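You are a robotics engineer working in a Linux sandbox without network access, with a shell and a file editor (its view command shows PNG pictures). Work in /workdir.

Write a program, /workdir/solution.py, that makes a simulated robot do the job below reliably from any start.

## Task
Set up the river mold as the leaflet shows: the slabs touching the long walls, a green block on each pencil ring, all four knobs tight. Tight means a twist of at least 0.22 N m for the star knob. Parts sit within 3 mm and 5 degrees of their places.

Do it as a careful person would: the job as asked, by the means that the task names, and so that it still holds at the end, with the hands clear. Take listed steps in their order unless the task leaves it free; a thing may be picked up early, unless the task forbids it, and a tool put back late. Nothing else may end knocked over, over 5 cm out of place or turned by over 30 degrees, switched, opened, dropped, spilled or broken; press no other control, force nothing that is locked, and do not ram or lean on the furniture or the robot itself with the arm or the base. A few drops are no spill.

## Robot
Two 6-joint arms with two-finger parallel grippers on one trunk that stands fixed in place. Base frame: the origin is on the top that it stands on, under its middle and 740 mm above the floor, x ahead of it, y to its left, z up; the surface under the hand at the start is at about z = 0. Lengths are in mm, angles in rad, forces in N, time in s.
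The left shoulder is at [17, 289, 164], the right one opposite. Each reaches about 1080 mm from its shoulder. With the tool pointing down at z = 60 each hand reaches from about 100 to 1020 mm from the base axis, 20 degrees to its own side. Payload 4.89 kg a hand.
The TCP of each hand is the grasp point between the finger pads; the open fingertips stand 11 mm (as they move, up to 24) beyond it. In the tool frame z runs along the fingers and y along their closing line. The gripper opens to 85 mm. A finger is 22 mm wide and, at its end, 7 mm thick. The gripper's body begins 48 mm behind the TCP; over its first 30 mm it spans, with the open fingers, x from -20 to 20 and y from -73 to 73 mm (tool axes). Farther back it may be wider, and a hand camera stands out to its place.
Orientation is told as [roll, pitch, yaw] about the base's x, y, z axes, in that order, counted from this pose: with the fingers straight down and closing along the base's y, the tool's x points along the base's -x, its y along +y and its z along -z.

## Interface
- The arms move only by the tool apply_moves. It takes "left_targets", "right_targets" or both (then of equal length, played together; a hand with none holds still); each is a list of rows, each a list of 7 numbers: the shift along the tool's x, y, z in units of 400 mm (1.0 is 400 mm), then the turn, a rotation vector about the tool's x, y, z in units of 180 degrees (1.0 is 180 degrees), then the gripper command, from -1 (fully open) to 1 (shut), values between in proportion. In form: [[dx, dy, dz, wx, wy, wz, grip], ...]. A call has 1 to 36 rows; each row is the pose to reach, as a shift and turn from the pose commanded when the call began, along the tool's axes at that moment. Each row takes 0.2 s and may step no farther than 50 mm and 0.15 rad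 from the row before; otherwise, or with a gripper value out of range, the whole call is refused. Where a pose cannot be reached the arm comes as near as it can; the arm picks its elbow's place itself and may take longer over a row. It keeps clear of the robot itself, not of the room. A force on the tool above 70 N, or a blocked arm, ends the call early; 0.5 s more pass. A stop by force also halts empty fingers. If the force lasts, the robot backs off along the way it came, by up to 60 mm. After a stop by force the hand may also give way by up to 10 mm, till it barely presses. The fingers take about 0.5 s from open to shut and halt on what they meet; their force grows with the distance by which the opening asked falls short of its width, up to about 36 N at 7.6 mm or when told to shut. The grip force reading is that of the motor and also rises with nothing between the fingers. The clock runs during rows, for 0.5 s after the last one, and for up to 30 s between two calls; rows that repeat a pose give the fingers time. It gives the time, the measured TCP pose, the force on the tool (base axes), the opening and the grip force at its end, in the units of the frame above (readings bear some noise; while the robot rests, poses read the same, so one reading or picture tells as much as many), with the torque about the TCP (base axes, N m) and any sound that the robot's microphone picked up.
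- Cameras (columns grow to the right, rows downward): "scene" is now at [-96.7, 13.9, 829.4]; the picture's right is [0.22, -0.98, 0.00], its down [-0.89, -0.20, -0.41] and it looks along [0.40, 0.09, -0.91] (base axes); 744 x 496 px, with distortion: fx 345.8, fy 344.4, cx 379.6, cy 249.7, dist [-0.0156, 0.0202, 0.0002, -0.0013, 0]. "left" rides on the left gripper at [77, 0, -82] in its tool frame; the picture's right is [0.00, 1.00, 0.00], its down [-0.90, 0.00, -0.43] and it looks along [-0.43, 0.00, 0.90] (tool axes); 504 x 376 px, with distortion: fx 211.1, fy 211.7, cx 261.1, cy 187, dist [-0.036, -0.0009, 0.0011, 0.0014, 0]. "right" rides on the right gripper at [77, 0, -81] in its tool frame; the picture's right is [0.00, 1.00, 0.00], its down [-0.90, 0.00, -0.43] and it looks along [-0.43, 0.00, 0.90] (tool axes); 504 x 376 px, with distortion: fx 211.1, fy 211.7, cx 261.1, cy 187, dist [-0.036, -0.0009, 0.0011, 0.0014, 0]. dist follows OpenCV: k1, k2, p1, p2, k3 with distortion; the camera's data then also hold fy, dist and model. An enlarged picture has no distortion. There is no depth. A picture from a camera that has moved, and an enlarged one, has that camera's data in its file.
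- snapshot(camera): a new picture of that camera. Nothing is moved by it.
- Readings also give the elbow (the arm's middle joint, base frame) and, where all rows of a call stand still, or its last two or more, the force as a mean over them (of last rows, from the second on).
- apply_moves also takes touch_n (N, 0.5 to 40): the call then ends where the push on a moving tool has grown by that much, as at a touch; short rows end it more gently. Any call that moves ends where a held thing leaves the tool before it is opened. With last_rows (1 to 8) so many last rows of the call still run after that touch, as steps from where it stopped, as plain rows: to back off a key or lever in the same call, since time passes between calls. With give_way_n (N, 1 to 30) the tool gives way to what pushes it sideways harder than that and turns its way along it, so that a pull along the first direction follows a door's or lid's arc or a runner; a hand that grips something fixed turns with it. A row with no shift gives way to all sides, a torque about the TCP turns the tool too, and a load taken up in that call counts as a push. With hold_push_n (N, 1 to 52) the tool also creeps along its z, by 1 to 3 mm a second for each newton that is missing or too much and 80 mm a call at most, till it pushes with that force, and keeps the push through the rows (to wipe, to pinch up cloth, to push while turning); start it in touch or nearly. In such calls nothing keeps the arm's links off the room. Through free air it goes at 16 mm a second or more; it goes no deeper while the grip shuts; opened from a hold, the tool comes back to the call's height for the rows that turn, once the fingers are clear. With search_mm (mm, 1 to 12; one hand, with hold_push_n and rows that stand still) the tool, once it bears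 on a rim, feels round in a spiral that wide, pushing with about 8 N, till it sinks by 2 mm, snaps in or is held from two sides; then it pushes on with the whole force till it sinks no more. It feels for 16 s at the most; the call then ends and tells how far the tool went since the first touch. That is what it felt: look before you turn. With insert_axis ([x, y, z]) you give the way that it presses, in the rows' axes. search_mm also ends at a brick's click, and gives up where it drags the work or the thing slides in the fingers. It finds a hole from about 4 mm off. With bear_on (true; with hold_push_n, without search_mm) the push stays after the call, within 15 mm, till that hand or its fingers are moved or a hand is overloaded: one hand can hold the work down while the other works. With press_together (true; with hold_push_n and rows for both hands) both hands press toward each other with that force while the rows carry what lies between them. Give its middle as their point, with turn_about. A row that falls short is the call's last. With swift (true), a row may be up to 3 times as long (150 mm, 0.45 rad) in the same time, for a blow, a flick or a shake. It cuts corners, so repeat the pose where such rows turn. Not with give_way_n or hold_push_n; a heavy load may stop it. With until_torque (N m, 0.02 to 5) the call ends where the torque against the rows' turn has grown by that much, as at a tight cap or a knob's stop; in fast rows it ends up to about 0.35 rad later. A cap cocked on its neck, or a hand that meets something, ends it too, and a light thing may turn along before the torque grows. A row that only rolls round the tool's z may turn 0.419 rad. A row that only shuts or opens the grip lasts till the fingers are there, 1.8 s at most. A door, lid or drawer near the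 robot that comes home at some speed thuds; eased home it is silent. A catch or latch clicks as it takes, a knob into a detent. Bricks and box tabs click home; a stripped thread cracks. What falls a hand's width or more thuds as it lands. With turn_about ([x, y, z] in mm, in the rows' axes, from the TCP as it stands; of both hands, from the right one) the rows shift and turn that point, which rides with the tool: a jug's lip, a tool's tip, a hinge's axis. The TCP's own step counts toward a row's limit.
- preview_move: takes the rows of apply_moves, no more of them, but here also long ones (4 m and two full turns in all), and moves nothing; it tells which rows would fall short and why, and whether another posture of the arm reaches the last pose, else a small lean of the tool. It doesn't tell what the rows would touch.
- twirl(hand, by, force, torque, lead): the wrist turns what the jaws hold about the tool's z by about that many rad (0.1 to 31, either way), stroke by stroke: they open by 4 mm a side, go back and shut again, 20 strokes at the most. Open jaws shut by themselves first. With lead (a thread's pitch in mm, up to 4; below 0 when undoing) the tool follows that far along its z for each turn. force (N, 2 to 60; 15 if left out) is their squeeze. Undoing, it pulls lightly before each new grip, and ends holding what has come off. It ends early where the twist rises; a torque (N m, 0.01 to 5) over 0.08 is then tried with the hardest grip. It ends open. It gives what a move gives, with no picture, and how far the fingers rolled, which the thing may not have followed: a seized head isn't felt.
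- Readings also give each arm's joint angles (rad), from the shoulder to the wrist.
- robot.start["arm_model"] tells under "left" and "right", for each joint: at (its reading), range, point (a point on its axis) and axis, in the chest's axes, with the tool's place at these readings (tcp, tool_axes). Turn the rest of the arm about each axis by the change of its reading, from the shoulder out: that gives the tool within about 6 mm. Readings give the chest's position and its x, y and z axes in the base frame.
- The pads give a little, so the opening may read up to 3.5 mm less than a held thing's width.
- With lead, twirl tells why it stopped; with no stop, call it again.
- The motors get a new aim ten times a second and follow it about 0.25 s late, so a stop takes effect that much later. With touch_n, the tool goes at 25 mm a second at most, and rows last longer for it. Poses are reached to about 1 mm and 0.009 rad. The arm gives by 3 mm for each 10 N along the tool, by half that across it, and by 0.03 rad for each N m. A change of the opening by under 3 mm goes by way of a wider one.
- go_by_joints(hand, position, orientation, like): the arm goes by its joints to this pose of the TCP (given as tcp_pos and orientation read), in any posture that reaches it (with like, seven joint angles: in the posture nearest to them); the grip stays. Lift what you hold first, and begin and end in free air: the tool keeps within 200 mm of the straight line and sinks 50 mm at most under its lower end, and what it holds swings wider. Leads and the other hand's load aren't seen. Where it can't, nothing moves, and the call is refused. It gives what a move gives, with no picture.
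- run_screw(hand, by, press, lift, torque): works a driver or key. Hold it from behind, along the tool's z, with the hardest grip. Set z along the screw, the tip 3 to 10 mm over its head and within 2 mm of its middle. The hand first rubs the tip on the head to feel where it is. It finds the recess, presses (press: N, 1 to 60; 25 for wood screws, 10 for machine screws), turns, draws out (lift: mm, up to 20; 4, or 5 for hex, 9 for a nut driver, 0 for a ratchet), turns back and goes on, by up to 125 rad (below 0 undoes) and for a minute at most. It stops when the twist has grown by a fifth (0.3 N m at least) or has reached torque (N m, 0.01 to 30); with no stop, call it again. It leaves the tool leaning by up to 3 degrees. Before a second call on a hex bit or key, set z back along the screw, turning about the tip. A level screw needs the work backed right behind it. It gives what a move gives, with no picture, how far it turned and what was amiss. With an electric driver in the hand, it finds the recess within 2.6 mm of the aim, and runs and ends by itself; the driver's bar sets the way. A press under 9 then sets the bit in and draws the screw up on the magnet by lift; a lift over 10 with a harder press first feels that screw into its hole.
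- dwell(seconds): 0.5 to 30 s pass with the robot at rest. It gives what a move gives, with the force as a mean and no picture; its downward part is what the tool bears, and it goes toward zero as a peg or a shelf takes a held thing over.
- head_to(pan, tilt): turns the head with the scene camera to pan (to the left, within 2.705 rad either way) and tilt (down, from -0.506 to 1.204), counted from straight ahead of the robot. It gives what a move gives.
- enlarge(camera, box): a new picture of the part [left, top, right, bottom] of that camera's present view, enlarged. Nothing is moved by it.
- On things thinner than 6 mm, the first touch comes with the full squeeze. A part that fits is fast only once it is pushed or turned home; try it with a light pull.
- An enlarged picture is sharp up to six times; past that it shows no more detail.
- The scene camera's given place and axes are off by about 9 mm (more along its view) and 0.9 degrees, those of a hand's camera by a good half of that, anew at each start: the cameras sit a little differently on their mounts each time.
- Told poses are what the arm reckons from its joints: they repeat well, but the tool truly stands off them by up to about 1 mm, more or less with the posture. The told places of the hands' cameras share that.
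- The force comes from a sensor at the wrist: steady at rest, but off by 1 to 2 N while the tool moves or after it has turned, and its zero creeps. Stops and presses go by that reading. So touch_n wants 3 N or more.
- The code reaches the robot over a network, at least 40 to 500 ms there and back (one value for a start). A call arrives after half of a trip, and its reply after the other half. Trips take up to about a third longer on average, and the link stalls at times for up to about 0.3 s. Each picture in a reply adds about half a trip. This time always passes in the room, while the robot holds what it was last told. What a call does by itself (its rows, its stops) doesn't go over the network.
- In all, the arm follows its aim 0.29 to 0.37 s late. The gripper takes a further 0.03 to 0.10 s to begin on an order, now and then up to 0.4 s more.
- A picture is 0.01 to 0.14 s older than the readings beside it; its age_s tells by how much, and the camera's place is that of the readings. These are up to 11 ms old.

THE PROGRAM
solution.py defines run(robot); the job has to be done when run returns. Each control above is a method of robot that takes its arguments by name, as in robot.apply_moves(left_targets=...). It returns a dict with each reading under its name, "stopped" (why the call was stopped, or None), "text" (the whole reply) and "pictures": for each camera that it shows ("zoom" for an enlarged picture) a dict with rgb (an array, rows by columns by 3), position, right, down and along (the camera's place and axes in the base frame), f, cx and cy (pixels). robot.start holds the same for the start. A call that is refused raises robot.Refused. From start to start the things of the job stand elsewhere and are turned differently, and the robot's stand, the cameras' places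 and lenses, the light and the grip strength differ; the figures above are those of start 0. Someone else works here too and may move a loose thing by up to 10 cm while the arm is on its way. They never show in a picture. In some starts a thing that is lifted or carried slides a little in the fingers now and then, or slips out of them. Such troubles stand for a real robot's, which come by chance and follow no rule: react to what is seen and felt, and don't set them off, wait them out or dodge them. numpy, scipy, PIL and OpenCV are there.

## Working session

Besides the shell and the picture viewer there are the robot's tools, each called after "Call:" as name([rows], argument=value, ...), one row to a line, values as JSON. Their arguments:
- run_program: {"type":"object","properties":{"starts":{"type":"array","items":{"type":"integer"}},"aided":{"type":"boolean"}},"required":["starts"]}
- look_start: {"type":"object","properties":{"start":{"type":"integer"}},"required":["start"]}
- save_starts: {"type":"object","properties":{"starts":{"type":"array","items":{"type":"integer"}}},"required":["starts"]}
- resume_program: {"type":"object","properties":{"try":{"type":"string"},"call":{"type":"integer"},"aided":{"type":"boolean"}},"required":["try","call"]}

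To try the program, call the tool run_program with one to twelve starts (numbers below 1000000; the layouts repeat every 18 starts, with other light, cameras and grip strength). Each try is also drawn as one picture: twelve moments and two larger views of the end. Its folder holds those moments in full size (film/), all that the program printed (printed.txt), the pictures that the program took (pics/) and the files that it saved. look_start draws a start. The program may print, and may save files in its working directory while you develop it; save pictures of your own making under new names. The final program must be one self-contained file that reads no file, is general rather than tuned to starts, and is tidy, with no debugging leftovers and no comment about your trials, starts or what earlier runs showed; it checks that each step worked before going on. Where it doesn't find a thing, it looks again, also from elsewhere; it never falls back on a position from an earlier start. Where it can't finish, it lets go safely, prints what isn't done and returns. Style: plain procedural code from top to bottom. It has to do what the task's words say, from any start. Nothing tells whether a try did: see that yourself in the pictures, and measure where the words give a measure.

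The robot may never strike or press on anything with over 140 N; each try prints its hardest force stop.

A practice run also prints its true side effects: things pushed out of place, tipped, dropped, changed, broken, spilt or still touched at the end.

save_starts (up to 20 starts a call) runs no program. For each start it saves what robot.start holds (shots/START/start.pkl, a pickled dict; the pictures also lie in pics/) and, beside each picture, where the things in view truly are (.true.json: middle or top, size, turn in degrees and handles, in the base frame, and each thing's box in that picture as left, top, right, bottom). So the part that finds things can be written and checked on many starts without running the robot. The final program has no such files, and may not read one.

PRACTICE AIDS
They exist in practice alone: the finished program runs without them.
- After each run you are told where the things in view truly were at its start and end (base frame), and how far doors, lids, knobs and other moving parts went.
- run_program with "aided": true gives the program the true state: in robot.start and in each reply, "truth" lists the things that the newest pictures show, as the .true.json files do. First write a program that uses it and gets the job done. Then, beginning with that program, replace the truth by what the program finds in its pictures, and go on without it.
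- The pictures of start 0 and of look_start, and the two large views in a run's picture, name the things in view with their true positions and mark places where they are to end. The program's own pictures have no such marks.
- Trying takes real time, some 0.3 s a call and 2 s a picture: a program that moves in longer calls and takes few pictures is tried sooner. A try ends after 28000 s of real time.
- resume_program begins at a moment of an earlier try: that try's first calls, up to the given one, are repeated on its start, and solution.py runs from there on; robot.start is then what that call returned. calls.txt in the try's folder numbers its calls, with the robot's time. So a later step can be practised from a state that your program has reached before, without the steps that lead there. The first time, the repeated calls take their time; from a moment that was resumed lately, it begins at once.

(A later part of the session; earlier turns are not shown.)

Call:
run_program(starts=[3,8,9,12,15,16], aided=true)

```text
start 3: the program ran to its end; ended at 1336 s after 399 calls; force stops 0; side effects: none; picture: runs/013_start3/film.png
truly, at the start (base frame, mm): walnut slab middle [373.0, 310.0, 10.0], turned 0.0 degrees; long wall middle [457.0, 506.0, 22.0], turned 9.0 degrees; short wall middle [436.0, -133.0, 22.0], turned -86.0 degrees; clamp bar middle [471.0, -272.0, 7.0], turned -87.0 degrees; walnut slab middle [327.0, 404.0, 10.0], turned -172.0 degrees; long wall middle [380.0, 580.0, 22.0], turned -2.0 degrees; short wall middle [461.0, -203.0, 22.0], turned -104.0 degrees; clamp bar middle [178.0, -315.0, 7.0], turned 84.0 degrees; hold-down block middle [249.0, -413.0, 12.0], turned 163.0 degrees; hold-down block middle [499.0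, 38.0, 12.0], turned -69.0 degrees; hold-down block middle [113.0, -142.0, 12.0], turned -19.0 degrees; hold-down block middle [223.0, -118.0, 12.0], turned -67.0 degrees; star knob middle [401.0, -407.0, 10.0], turned 149.0 degrees; star knob middle [328.0, -222.0, 10.0], turned -169.0 degrees; star knob middle [579.0, -338.0, 10.0], turned 78.0 degrees; star knob middle [165.0, -56.0, 10.0], turned 44.0 degrees
truly, at the end (base frame, mm): walnut slab middle [412.0, 92.0, 28.0], turned -90.0 degrees; long wall middle [282.0, 90.0, 40.0], turned 90.0 degrees; short wall middle [368.0, 227.0, 40.0], turned -90.0 degrees; clamp bar middle [367.0, 160.0, 69.0], turned -90.0 degrees; walnut slab middle [324.0, 89.0, 28.0], turned 90.0 degrees; long wall middle [454.0, 90.0, 40.0], turned -90.0 degrees; short wall middle [369.0, -46.0, 40.0], turned -90.0 degrees; clamp bar middle [368.0, 20.0, 69.0], turned 90.0 degrees; hold-down block middle [421.0, 20.0, 50.0], turned 101.0 degrees; hold-down block middle [314.0, 20.0, 50.0], turned 4.0 degrees; star knob middle [453.0, 20.0, 85.0], turned 111.0 degrees; star knob middle [283.0, 160.0, 85.0], turned 167.0 degrees; star knob middle [283.0, 20.0, 85.0], turned 66.0 degrees; star knob middle [453.0, 160.0, 85.0], turned 11.0 degrees; address label middle [306.0, 832.0, 75.0], turned -90.0 degrees; label feeder middle [349.0, 832.0, 38.0], turned -90.0 degrees
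   .399 t=1336.2 r park>travel [ 479.2 -320.6  299.3    0.     0.3    0. ] F [0.7, 0.3, -0.6] T [-0.05, 0.1, 0.01] w 52.5 
real 2142 cpu 42 pictures 145

start 8: the program ran to its end; ended at 1363 s after 365 calls; force stops 0; side effects: none; picture: runs/013_start8/film.png
truly, at the start (base frame, mm): walnut slab middle [242.0, 306.0, 10.0], turned 4.0 degrees; long wall middle [339.0, 578.0, 22.0], turned -8.0 degrees; short wall middle [454.0, -130.0, 22.0], turned -93.0 degrees; clamp bar middle [494.0, -279.0, 7.0], turned -84.0 degrees; walnut slab middle [304.0, 412.0, 10.0], turned 1.0 degrees; long wall middle [311.0, 486.0, 22.0], turned -175.0 degrees; short wall middle [445.0, -191.0, 22.0], turned 71.0 degrees; clamp bar middle [469.0, -380.0, 7.0], turned -114.0 degrees; hold-down block middle [228.0, -257.0, 12.0], turned 132.0 degrees; hold-down block middle [217.0, -450.0, 12.0], turned -37.0 degrees; hold-down block middle [227.0, -153.0, 12.0], turned 155.0 degrees; hold-down block middle [227.0, -323.0, 12.0], turned 109.0 degrees; star knob middle [198.0, 78.0, 10.0], turned 177.0 degrees; star knob middle [209.0, -80.0, 10.0], turned -19.0 degrees; star knob middle [129.0, -177.0, 10.0], turned 107.0 degrees; star knob middle [316.0, -252.0, 10.0], turned -132.0 degrees
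truly, at the end (base frame, mm): walnut slab middle [324.0, 89.0, 28.0], turned 90.0 degrees; long wall middle [282.0, 90.0, 40.0], turned 90.0 degrees; short wall middle [368.0, 227.0, 40.0], turned -90.0 degrees; clamp bar middle [368.0, 161.0, 69.0], turned -90.0 degrees; walnut slab middle [412.0, 92.0, 28.0], turned -90.0 degrees; long wall middle [454.0, 90.0, 40.0], turned -90.0 degrees; short wall middle [367.0, -46.0, 40.0], turned 90.0 degrees; clamp bar middle [367.0, 20.0, 69.0], turned -90.0 degrees; hold-down block middle [421.0, 20.0, 50.0], turned -84.0 degrees; hold-down block middle [315.0, 161.0, 50.0], turned 162.0 degrees; hold-down block middle [314.0, 21.0, 50.0], turned 87.0 degrees; star knob middle [283.0, 20.0, 85.0], turned 132.0 degrees; star knob middle [283.0, 160.0, 85.0], turned -47.0 degrees; star knob middle [453.0, 20.0, 85.0], turned 90.0 degrees; star knob middle [453.0, 160.0, 85.0], turned -170.0 degrees; address label middle [306.0, 832.0, 75.0], turned -90.0 degrees
   .365 t=1362.6 r park>travel [ 480.8 -319.5  299.7   -0.1    0.2   -0.1] F [-0.1, 0.2, -0.5] T [-0.03, -0.02, -0.02] w 54.0 
real 2214 cpu 37 pictures 128

start 9: the program ran to its end; ended at 237 s after 109 calls; force stops 0; side effects: mould end1 is still touched; picture: runs/013_start9/film.png
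truly, at the start (base frame, mm): walnut slab middle [366.0, 307.0, 10.0], turned 1.0 degrees; long wall middle [374.0, 502.0, 22.0], turned -8.0 degrees; short wall middle [411.0, -149.0, 22.0], turned 86.0 degrees; clamp bar middle [498.0, -269.0, 7.0], turned -87.0 degrees; walnut slab middle [340.0, 419.0, 10.0], turned 2.0 degrees; long wall middle [267.0, 620.0, 22.0], turned -8.0 degrees; short wall middle [368.0, -430.0, 22.0], turned 162.0 degrees; clamp bar middle [453.0, -327.0, 7.0], turned -90.0 degrees; hold-down block middle [197.0, 13.0, 12.0], turned -36.0 degrees; hold-down block middle [309.0, -312.0, 12.0], turned -4.0 degrees; hold-down block middle [240.0, -206.0, 12.0], turned -26.0 degrees; hold-down block middle [53.0, -278.0, 12.0], turned -58.0 degrees; star knob middle [369.0, -208.0, 10.0], turned 151.0 degrees; star knob middle [479.0, -458.0, 10.0], turned -164.0 degrees; star knob middle [304.0, -210.0, 10.0], turned 162.0 degrees; star knob middle [533.0, -145.0, 10.0], turned 56.0 degrees
truly, at the end (base frame, mm): walnut slab middle [366.0, 307.0, 10.0], turned 1.0 degrees; long wall middle [283.0, 89.0, 40.0], turned 90.0 degrees; short wall middle [369.0, 226.0, 40.0], turned 90.0 degrees; clamp bar middle [498.0, -269.0, 7.0], turned -87.0 degrees; walnut slab middle [340.0, 419.0, 10.0], turned 2.0 degrees; long wall middle [454.0, 90.0, 40.0], turned -90.0 degrees; short wall middle [358.0, -47.0, 63.0], turned 91.0 degrees; clamp bar middle [453.0, -327.0, 7.0], turned -90.0 degrees; hold-down block middle [197.0, 13.0, 12.0], turned -36.0 degrees; hold-down block middle [309.0, -312.0, 12.0], turned -4.0 degrees; hold-down block middle [240.0, -206.0, 12.0], turned -26.0 degrees; hold-down block middle [53.0, -278.0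, 12.0], turned -58.0 degrees; star knob middle [369.0, -208.0, 10.0], turned 151.0 degrees; star knob middle [479.0, -458.0, 10.0], turned -164.0 degrees; star knob middle [304.0, -210.0, 10.0], turned 162.0 degrees; star knob middle [533.0, -145.0, 10.0], turned 56.0 degrees
TROUBLE the short wall doesn't go in
real 421 cpu 13 pictures 42

start 12: the program ran to its end; ended at 241 s after 112 calls; force stops 0; side effects: mould end0 is still touched; picture: runs/013_start12/film.png
truly, at the start (base frame, mm): walnut slab middle [237.0, 313.0, 10.0], turned 177.0 degrees; long wall middle [429.0, 497.0, 22.0], turned 0.0 degrees; short wall middle [430.0, -142.0, 22.0], turned -69.0 degrees; clamp bar middle [417.0, -275.0, 7.0], turned -97.0 degrees; walnut slab middle [347.0, 410.0, 10.0], turned 4.0 degrees; long wall middle [358.0, 573.0, 22.0], turned 173.0 degrees; short wall middle [525.0, -216.0, 22.0], turned -83.0 degrees; clamp bar middle [485.0, -405.0, 7.0], turned 108.0 degrees; hold-down block middle [160.0, 48.0, 12.0], turned -47.0 degrees; hold-down block middle [171.0, -253.0, 12.0], turned 135.0 degrees; hold-down block middle [314.0, -142.0, 12.0], turned -69.0 degrees; hold-down block middle [261.0, -308.0, 12.0], turned -175.0 degrees; star knob middle [250.0, -431.0, 10.0], turned 53.0 degrees; star knob middle [45.0, -133.0, 10.0], turned -174.0 degrees; star knob middle [152.0, -160.0, 10.0], turned -143.0 degrees; star knob middle [21.0, -224.0, 10.0], turned -37.0 degrees
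truly, at the end (base frame, mm): walnut slab middle [237.0, 313.0, 10.0], turned 177.0 degrees; long wall middle [454.0, 90.0, 40.0], turned -90.0 degrees; short wall middle [349.0, -55.0, 65.0], turned -87.0 degrees; clamp bar middle [417.0, -275.0, 7.0], turned -97.0 degrees; walnut slab middle [347.0, 410.0, 10.0], turned 4.0 degrees; long wall middle [283.0, 90.0, 40.0], turned 89.0 degrees; short wall middle [369.0, 226.0, 40.0], turned -90.0 degrees; clamp bar middle [485.0, -405.0, 7.0], turned 108.0 degrees; hold-down block middle [160.0, 48.0, 12.0], turned -47.0 degrees; hold-down block middle [171.0, -253.0, 12.0], turned 135.0 degrees; hold-down block middle [314.0, -142.0, 12.0], turned -69.0 degrees; hold-down block middle [261.0, -308.0, 12.0], turned -175.0 degrees; star knob middle [250.0, -431.0, 10.0], turned 53.0 degrees; star knob middle [45.0, -133.0, 10.0], turned -174.0 degrees; star knob middle [152.0, -160.0, 10.0], turned -143.0 degrees; star knob middle [21.0, -224.0, 10.0], turned -37.0 degrees
TROUBLE the short wall doesn't go in
real 421 cpu 12 pictures 43

start 15: the program ran to its end; ended at 1303 s after 391 calls; force stops 0; side effects: none; picture: runs/013_start15/film.png
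truly, at the start (base frame, mm): walnut slab middle [297.0, 317.0, 10.0], turned -180.0 degrees; short wall middle [532.0, -208.0, 22.0], turned -83.0 degrees; clamp bar middle [514.0, -306.0, 7.0], turned 83.0 degrees; walnut slab middle [275.0, 402.0, 10.0], turned -2.0 degrees; short wall middle [291.0, -372.0, 22.0], turned 8.0 degrees; clamp bar middle [242.0, -143.0, 7.0], turned -88.0 degrees; hold-down block middle [236.0, 100.0, 12.0], turned 167.0 degrees; hold-down block middle [184.0, -273.0, 12.0], turned 10.0 degrees; hold-down block middle [411.0, -392.0, 12.0], turned -113.0 degrees; hold-down block middle [316.0, -246.0, 12.0], turned 86.0 degrees; star knob middle [257.0, -212.0, 10.0], turned -8.0 degrees; star knob middle [397.0, -181.0, 10.0], turned -34.0 degrees; star knob middle [160.0, 49.0, 10.0], turned -67.0 degrees; star knob middle [172.0, -337.0, 10.0], turned 81.0 degrees; leaflet middle [637.0, 56.0, 133.0], turned -93.0 degrees
truly, at the end (base frame, mm): walnut slab middle [324.0, 89.0, 28.0], turned 90.0 degrees; long wall middle [454.0, 91.0, 40.0], turned -90.0 degrees; short wall middle [368.0, 227.0, 40.0], turned -90.0 degrees; clamp bar middle [369.0, 20.0, 69.0], turned 90.0 degrees; walnut slab middle [412.0, 92.0, 28.0], turned -90.0 degrees; long wall middle [282.0, 90.0, 40.0], turned 90.0 degrees; short wall middle [368.0, -46.0, 40.0], turned 90.0 degrees; clamp bar middle [368.0, 160.0, 69.0], turned -90.0 degrees; hold-down block middle [315.0, 21.0, 50.0], turned 164.0 degrees; hold-down block middle [420.0, 20.0, 50.0], turned -35.0 degrees; hold-down block middle [315.0, 161.0, 50.0], turned 100.0 degrees; star knob middle [453.0, 160.0, 85.0], turned -43.0 degrees; star knob middle [283.0, 160.0, 85.0],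 turned -65.0 degrees; star knob middle [283.0, 20.0, 85.0], turned -66.0 degrees; star knob middle [453.0, 20.0, 85.0], turned -16.0 degrees; address label middle [306.0, 832.0, 75.0], turned -90.0 degrees
   .391 t=1303.1 r park>travel [ 480.6 -319.6  301.1   -0.2    0.     0.2] F [-0.2, -0.1, 0.1] T [0.0, -0.03, -0.03] w 52.4 
real 2234 cpu 40 pictures 143

start 16: the program ran to its end; ended at 1220 s after 364 calls; force stops 0; side effects: none; picture: runs/013_start16/film.png
truly, at the start (base frame, mm): walnut slab middle [331.0, 309.0, 10.0], turned 4.0 degrees; long wall middle [363.0, 475.0, 22.0], turned 4.0 degrees; short wall middle [368.0, -168.0, 22.0], turned -97.0 degrees; clamp bar middle [514.0, -229.0, 7.0], turned -89.0 degrees; walnut slab middle [373.0, 400.0, 10.0], turned 0.0 degrees; long wall middle [337.0, 550.0, 22.0], turned -176.0 degrees; short wall middle [510.0, -274.0, 22.0], turned 88.0 degrees; clamp bar middle [535.0, -378.0, 7.0], turned -99.0 degrees; hold-down block middle [217.0, -293.0, 12.0], turned -139.0 degrees; hold-down block middle [102.0, -214.0, 12.0], turned -18.0 degrees; hold-down block middle [205.0, -33.0, 12.0], turned 111.0 degrees; hold-down block middle [501.0, -14.0, 12.0], turned 115.0 degrees; star knob middle [336.0, -294.0, 10.0], turned 97.0 degrees; star knob middle [313.0, -414.0, 10.0], turned -101.0 degrees; star knob middle [143.0, 34.0, 10.0], turned -109.0 degrees; star knob middle [243.0, -353.0, 10.0], turned 71.0 degrees
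truly, at the end (base frame, mm): walnut slab middle [324.0, 89.0, 28.0], turned 90.0 degrees; long wall middle [282.0, 90.0, 40.0], turned 90.0 degrees; short wall middle [368.0, -46.0, 40.0], turned -90.0 degrees; clamp bar middle [368.0, 161.0, 69.0], turned -90.0 degrees; walnut slab middle [412.0, 92.0, 28.0], turned -90.0 degrees; long wall middle [454.0, 91.0, 40.0], turned -90.0 degrees; short wall middle [367.0, 227.0, 40.0], turned 90.0 degrees; clamp bar middle [367.0, 20.0, 69.0], turned -90.0 degrees; hold-down block middle [314.0, 21.0, 50.0], turned 171.0 degrees; hold-down block middle [421.0, 21.0, 50.0], turned -71.0 degrees; hold-down block middle [314.0, 160.0, 50.0], turned 116.0 degrees; hold-down block middle [421.0, 161.0, 50.0], turned 121.0 degrees; star knob middle [283.0, 160.0, 85.0], turned 70.0 degrees; star knob middle [453.0, 20.0, 85.0], turned 161.0 degrees; star knob middle [453.0, 160.0, 85.0], turned -104.0 degrees; star knob middle [283.0, 20.0, 85.0], turned 36.0 degrees
   .364 t=1220.2 r park>travel [ 480.3 -319.5  300.1    0.     0.2   -0.2] F [0.2, 0.7, -0.4] T [-0.09, 0.05, 0.01] w 52.4 
real 2041 cpu 33 pictures 129
```

```bash
cd /workdir
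cat > pr <<'E'
#!/bin/sh
# ./pr RUN [pattern] : events of a run's log
for d in /workdir/runs/$1*; do echo "== $d"; grep -E "${2:-^[A-Za-z]|^   \[}" $d/log.txt | grep -v '^left_\|^right_\|^chest\|^head\|^clock' | sed 's/  */ /g; s/; the commanded pose is now the measured one//; s/stopped in row \([0-9]*\) ([a-z]* hand):/r\1/' | cut -c1-${3:-300}; done
E
./pr 013 'TROUBLE|^slab|feel_in|left the tool' 210; ./pr 013_start16 'tighten|lower.*TOUCH' 420 | tail -24
```

```text
== /workdir/runs/013_start12
 [108 t=203.3 r insert>feel_in [364.8 -43.7 86.7 -0.3 -0.4 2. ] F [0.0, 1.3, 4.8] T [0.11, -0.18, 0.06] w 12.0 the right tool went since the first touch: [-1.7, 2.2, 0.0]
 [110 t=221.9 r insert>feel_in [357.8 -52. 88.9 -0.9 1.1 5.9] F [6.3, -0.2, 7.3] T [0.04, 0.43, -0.01] w 12.0 the right tool went since the first touch: [-6.7, -8.0, 1.7]
 [112 t=240.6 r insert>feel_in [351.8 -54.5 89.9 -0.5 1. 2.7] F [4.7, -2.0, 9.1] T [-0.01, 0.41, 0.1] w 12.0 the right tool went since the first touch: [-5.0, -2.0, 1.0]
TROUBLE the short wall doesn't go in
== /workdir/runs/013_start15
slab [-1.54 0.24 -0.05 -0. 0. -0.21] 0.6959459459459459
slab [-1.05 0.85 -0.03 -0. -0. 0.26] 0.6925925925925925
 [286 t=492.0 r insert>feel_in [370.6 19.3 90.7 0.9 0.7 -0.3] F [-0.4, 0.6, 0.3] T [-0.01, 0.06, -0.01] w 26.0 the right tool went since the first touch: [1.3, -1.2, -1.1] | r8 it sank and bears again, or is he
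 [327 t=731.0 r insert>feel_in [453.9 160.2 107.9 -0.2 -0.4 -2.5] F [6.1, 12.7, -4.5] T [-0.06, -0.12, -0.02] w 35.2 the right tool went since the first touch: [0.0, -0.1, -1.5]
== /workdir/runs/013_start16
slab [-1.36 0.28 -0.03 -0. 0. -0.23] 0.6666666666666666
slab [-1.63 0.14 -0.04 0. -0. 0.04] 0.6145833333333334
 [352 t=1041.2 r insert>feel_in [457.4 19.8 111.7 0. 17. -2.5] F [-0.1, -0.1, 0.2] T [0.02, 0.0, -0.01] w 35.7 the right tool went since the first touch: [0.0, -0.6, -8.6] | r8 it sank and bears again, or is he
== /workdir/runs/013_start3
slab [-1.26 -0.25 -0.03 -0. 0. -0.22] 0.6354166666666666
 [148 t=262.1 l pick_up>pick_up [305.5 393. 51.6 0.1 8.9 8. ] F [0.1, -0.2, -1.3] T [0.02, 0.05, -0.01] w 0.0 r3 the held thing left the tool
TROUBLE lifting the slab stopped: r3 the held thing left the tool
slab [-0.89 0.82 -0.03 -0. -0. 0.28] 0.5236363636363637
TROUBLE the block isn't where it was
 [277 t=497.2 r insert>feel_in [367.7 159.5 90.4 0.2 -0.6 -0.5] F [4.2, 4.0, 5.8] T [0.01, 0.04, 0.51] w 25.9 the right tool went since the first touch: [-1.3, -0.6, -1.3]
 [362 t=965.6 r insert>feel_in [283.4 20.2 109.1 -0.4 0.1 -1.1] F [5.8, -11.6, 6.7] T [0.16, -0.07, 0.01] w 36.5 the right tool went since the first touch: [-0.1, 0.0, -0.7]
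== /workdir/runs/013_start8
 [71 t=156.4 l insert>feel_in [282.7 85. 68.7 0.2 -0.1 89.8] F [0.2, 0.3, -2.0] T [-0.07, 0.02, 0.01] w 20.2 the left tool went since the first touch: [-0.5, -5.5, -75.9] | r8 it sank and bears again, or is hel
 [73 t=165.5 l insert>feel_in [282.7 85.9 68.1 -0.3 0.2 90. ] F [0.1, -0.1, -2.1] T [-0.02, -0.01, 0.02] w 20.2 the left tool went since the first touch: [-0.5, 1.0, -0.4] | r8 it sank and bears again, or is he
slab [-0.98 0.18 -0.03 -0. 0. -0.24] 0.6284722222222222
slab [-1.57 0.69 -0.05 0. 0. 0.04] 0.6875
 [280 t=569.3 r insert>feel_in [283.8 160.2 109.1 -0.2 0.3 -1.2] F [1.0, -1.1, -0.4] T [-0.07, 0.0, -0.01] w 35.3 the right tool went since the first touch: [0.1, -0.1, -0.7] | r8 it sank and bears again, or is
== /workdir/runs/013_start9
 [105 t=200.5 r insert>feel_in [372.6 -47.5 85.5 1. 17.4 0.4] F [-0.8, 0.6, 0.7] T [0.08, -0.08, -0.06] w 12.0 the right tool went since the first touch: [-0.9, -2.4, -2.2] | r8 it sank and bears again, or is h
 [107 t=218.5 r insert>feel_in [359.6 -47. 86.2 0. 17.8 -1.3] F [5.3, -1.0, 9.1] T [-0.03, 0.24, 0.03] w 12.0 the right tool went since the first touch: [-13.4, 0.1, 1.1]
 [109 t=237.1 r insert>feel_in [363.9 -46.6 83.3 0.4 17.6 1.2] F [-0.7, 6.7, 7.8] T [0.09, -0.06, -0.22] w 12.0 the right tool went since the first touch: [5.9, 0.5, -1.3]
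TROUBLE the short wall doesn't go in
 [276 t=453.2 r insert>lower [283.6 160. 109.8 -0.6 0.1 -1.9] F [-0.4, 0.7, 1.1] T [-0.22, -0.13, -0.01] w 36.4 r6 TOUCH
 [283 t=525.5 r tighten [282.9 159.2 106.6 0.6 0. -91.5] F [0.6, 0.1, -3.6] T [-0.02, 0.01, 0.01] w 54.4 fingers rolled: 17.279 | strokes: 7
 [284 t=589.0 r tighten [283. 160. 103.2 0.4 0. -91.5] F [0.5, 0.2, -3.4] T [-0.04, -0.01, 0.02] w 54.1 fingers rolled: 15.708 | strokes: 6
 [285 t=625.0 r tighten [283.4 160.3 102.1 -0.5 -0.2 27.9] F [-0.1, 0.6, 1.1] T [-0.1, 0.02, -0.02] w 54.4 fingers rolled: 4.974 | strokes: 4 | stopped: the twist at the wrist rose to the torque asked for
 .286 t=626.6 r tighten [283.2 160.2 152.2 -0.5 -0.2 27.9] F [0.0, 0.3, 0.5] T [-0.04, 0.02, -0.01] w 54.4 
 .287 look#104 right tighten [ 0.04 -0.15 -0.13 0.07 0.03 -0.01]
 [299 t=646.5 r insert>lower [453.4 159.9 110.1 -0.1 0. 3.2] F [0.6, 1.1, 0.5] T [-0.02, -0.02, -0.04] w 36.4 r6 TOUCH
 [306 t=719.3 r tighten [ 453.2 160.1 106.8 -0.2 -0.8 -107.1] F [0.3, -0.5, -3.9] T [0.06, -0.03, 0.04] w 54.4 fingers rolled: 17.628 | strokes: 7
 [307 t=781.5 r tighten [ 453.5 160.3 104.7 -0.8 -0.4 -107.2] F [0.8, -0.3, -4.1] T [0.04, 0.04, 0.03] w 54.4 fingers rolled: 15.708 | strokes: 6
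 [308 t=816.3 r tighten [453.1 159.8 104.5 0.3 1. 32.9] F [0.1, -0.4, 1.0] T [0.05, 0.03, 0.0] w 54.4 fingers rolled: 4.52 | strokes: 4 | stopped: the twist at the wrist rose to the torque asked for
 .309 t=817.9 r tighten [452.8 159.5 154.6 0.3 1. 32.9] F [0.1, -0.2, 0.5] T [0.02, 0.06, 0.0] w 54.7 
 .310 look#111 right tighten [-0.35 -0.25 0.05 0.04 0.02 0.05]
 [326 t=841.7 r insert>lower [286.7 19.9 110.5 0.5 17. 2.6] F [0.0, 4.0, 1.4] T [0.05, -0.01, 0.0] w 36.4 r6 TOUCH
 [333 t=916.1 r tighten [ 283.2 20.2 106.9 -0.1 0.1 -107.6] F [0.5, -0.4, -4.1] T [0.04, 0.01, 0.02] w 54.1 fingers rolled: 17.628 | strokes: 7
 [334 t=979.8 r tighten [ 283.2 20.1 106.3 0.1 0.1 -107.8] F [0.3, -0.3, -3.9] T [0.03, -0.03, 0.03] w 54.4 fingers rolled: 15.708 | strokes: 6
 [335 t=1015.8 r tighten [283.2 19.9 105.4 -0.1 0.4 22. ] F [-0.1, 0.1, 0.3] T [-0.03, 0.0, 0.0] w 54.4 fingers rolled: 4.869 | strokes: 4 | stopped: the twist at the wrist rose to the torque asked for
 .336 t=1017.4 r tighten [283.1 20.1 155.4 -0.1 0.4 22. ] F [-0.1, 0.2, 0.0] T [-0.04, 0.0, 0.0] w 54.4 
 .337 look#120 right tighten [-0.13 0.22 -0.21 0.04 -0.02 -0.05]
 [351 t=1038.3 r insert>lower [457.2 21. 120.8 0.3 16.8 -2.3] F [0.0, -1.0, -0.4] T [0.03, 0.02, -0.04] w 35.7 r6 TOUCH
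 [359 t=1114.0 r tighten [ 453.2 20. 106. -0.5 0.7 -113. ] F [0.6, -0.1, -4.1] T [0.03, 0.0, 0.03] w 53.0 fingers rolled: 17.628 | strokes: 7
 [360 t=1179.6 r tighten [ 453. 19.7 103.4 -0.5 0.7 -113.1] F [0.6, -0.1, -3.9] T [0.04, 0.01, 0.02] w 52.4 fingers rolled: 15.708 | strokes: 6
 [361 t=1215.2 r tighten [453.2 19.9 102.9 1. 0. 27.2] F [-0.1, -0.1, 1.0] T [0.01, 0.02, -0.02] w 52.4 fingers rolled: 4.416 | strokes: 4 | stopped: the twist at the wrist rose to the torque asked for
 .362 t=1216.8 r tighten [452.9 19.7 152.7 1. 0. 27.2] F [0.1, 0.4, 0.4] T [-0.05, 0.06, -0.03] w 52.4 
 .363 look#128 right tighten [-0.19 -0.32 -0.46 -0. -0.02 -0. ]
```

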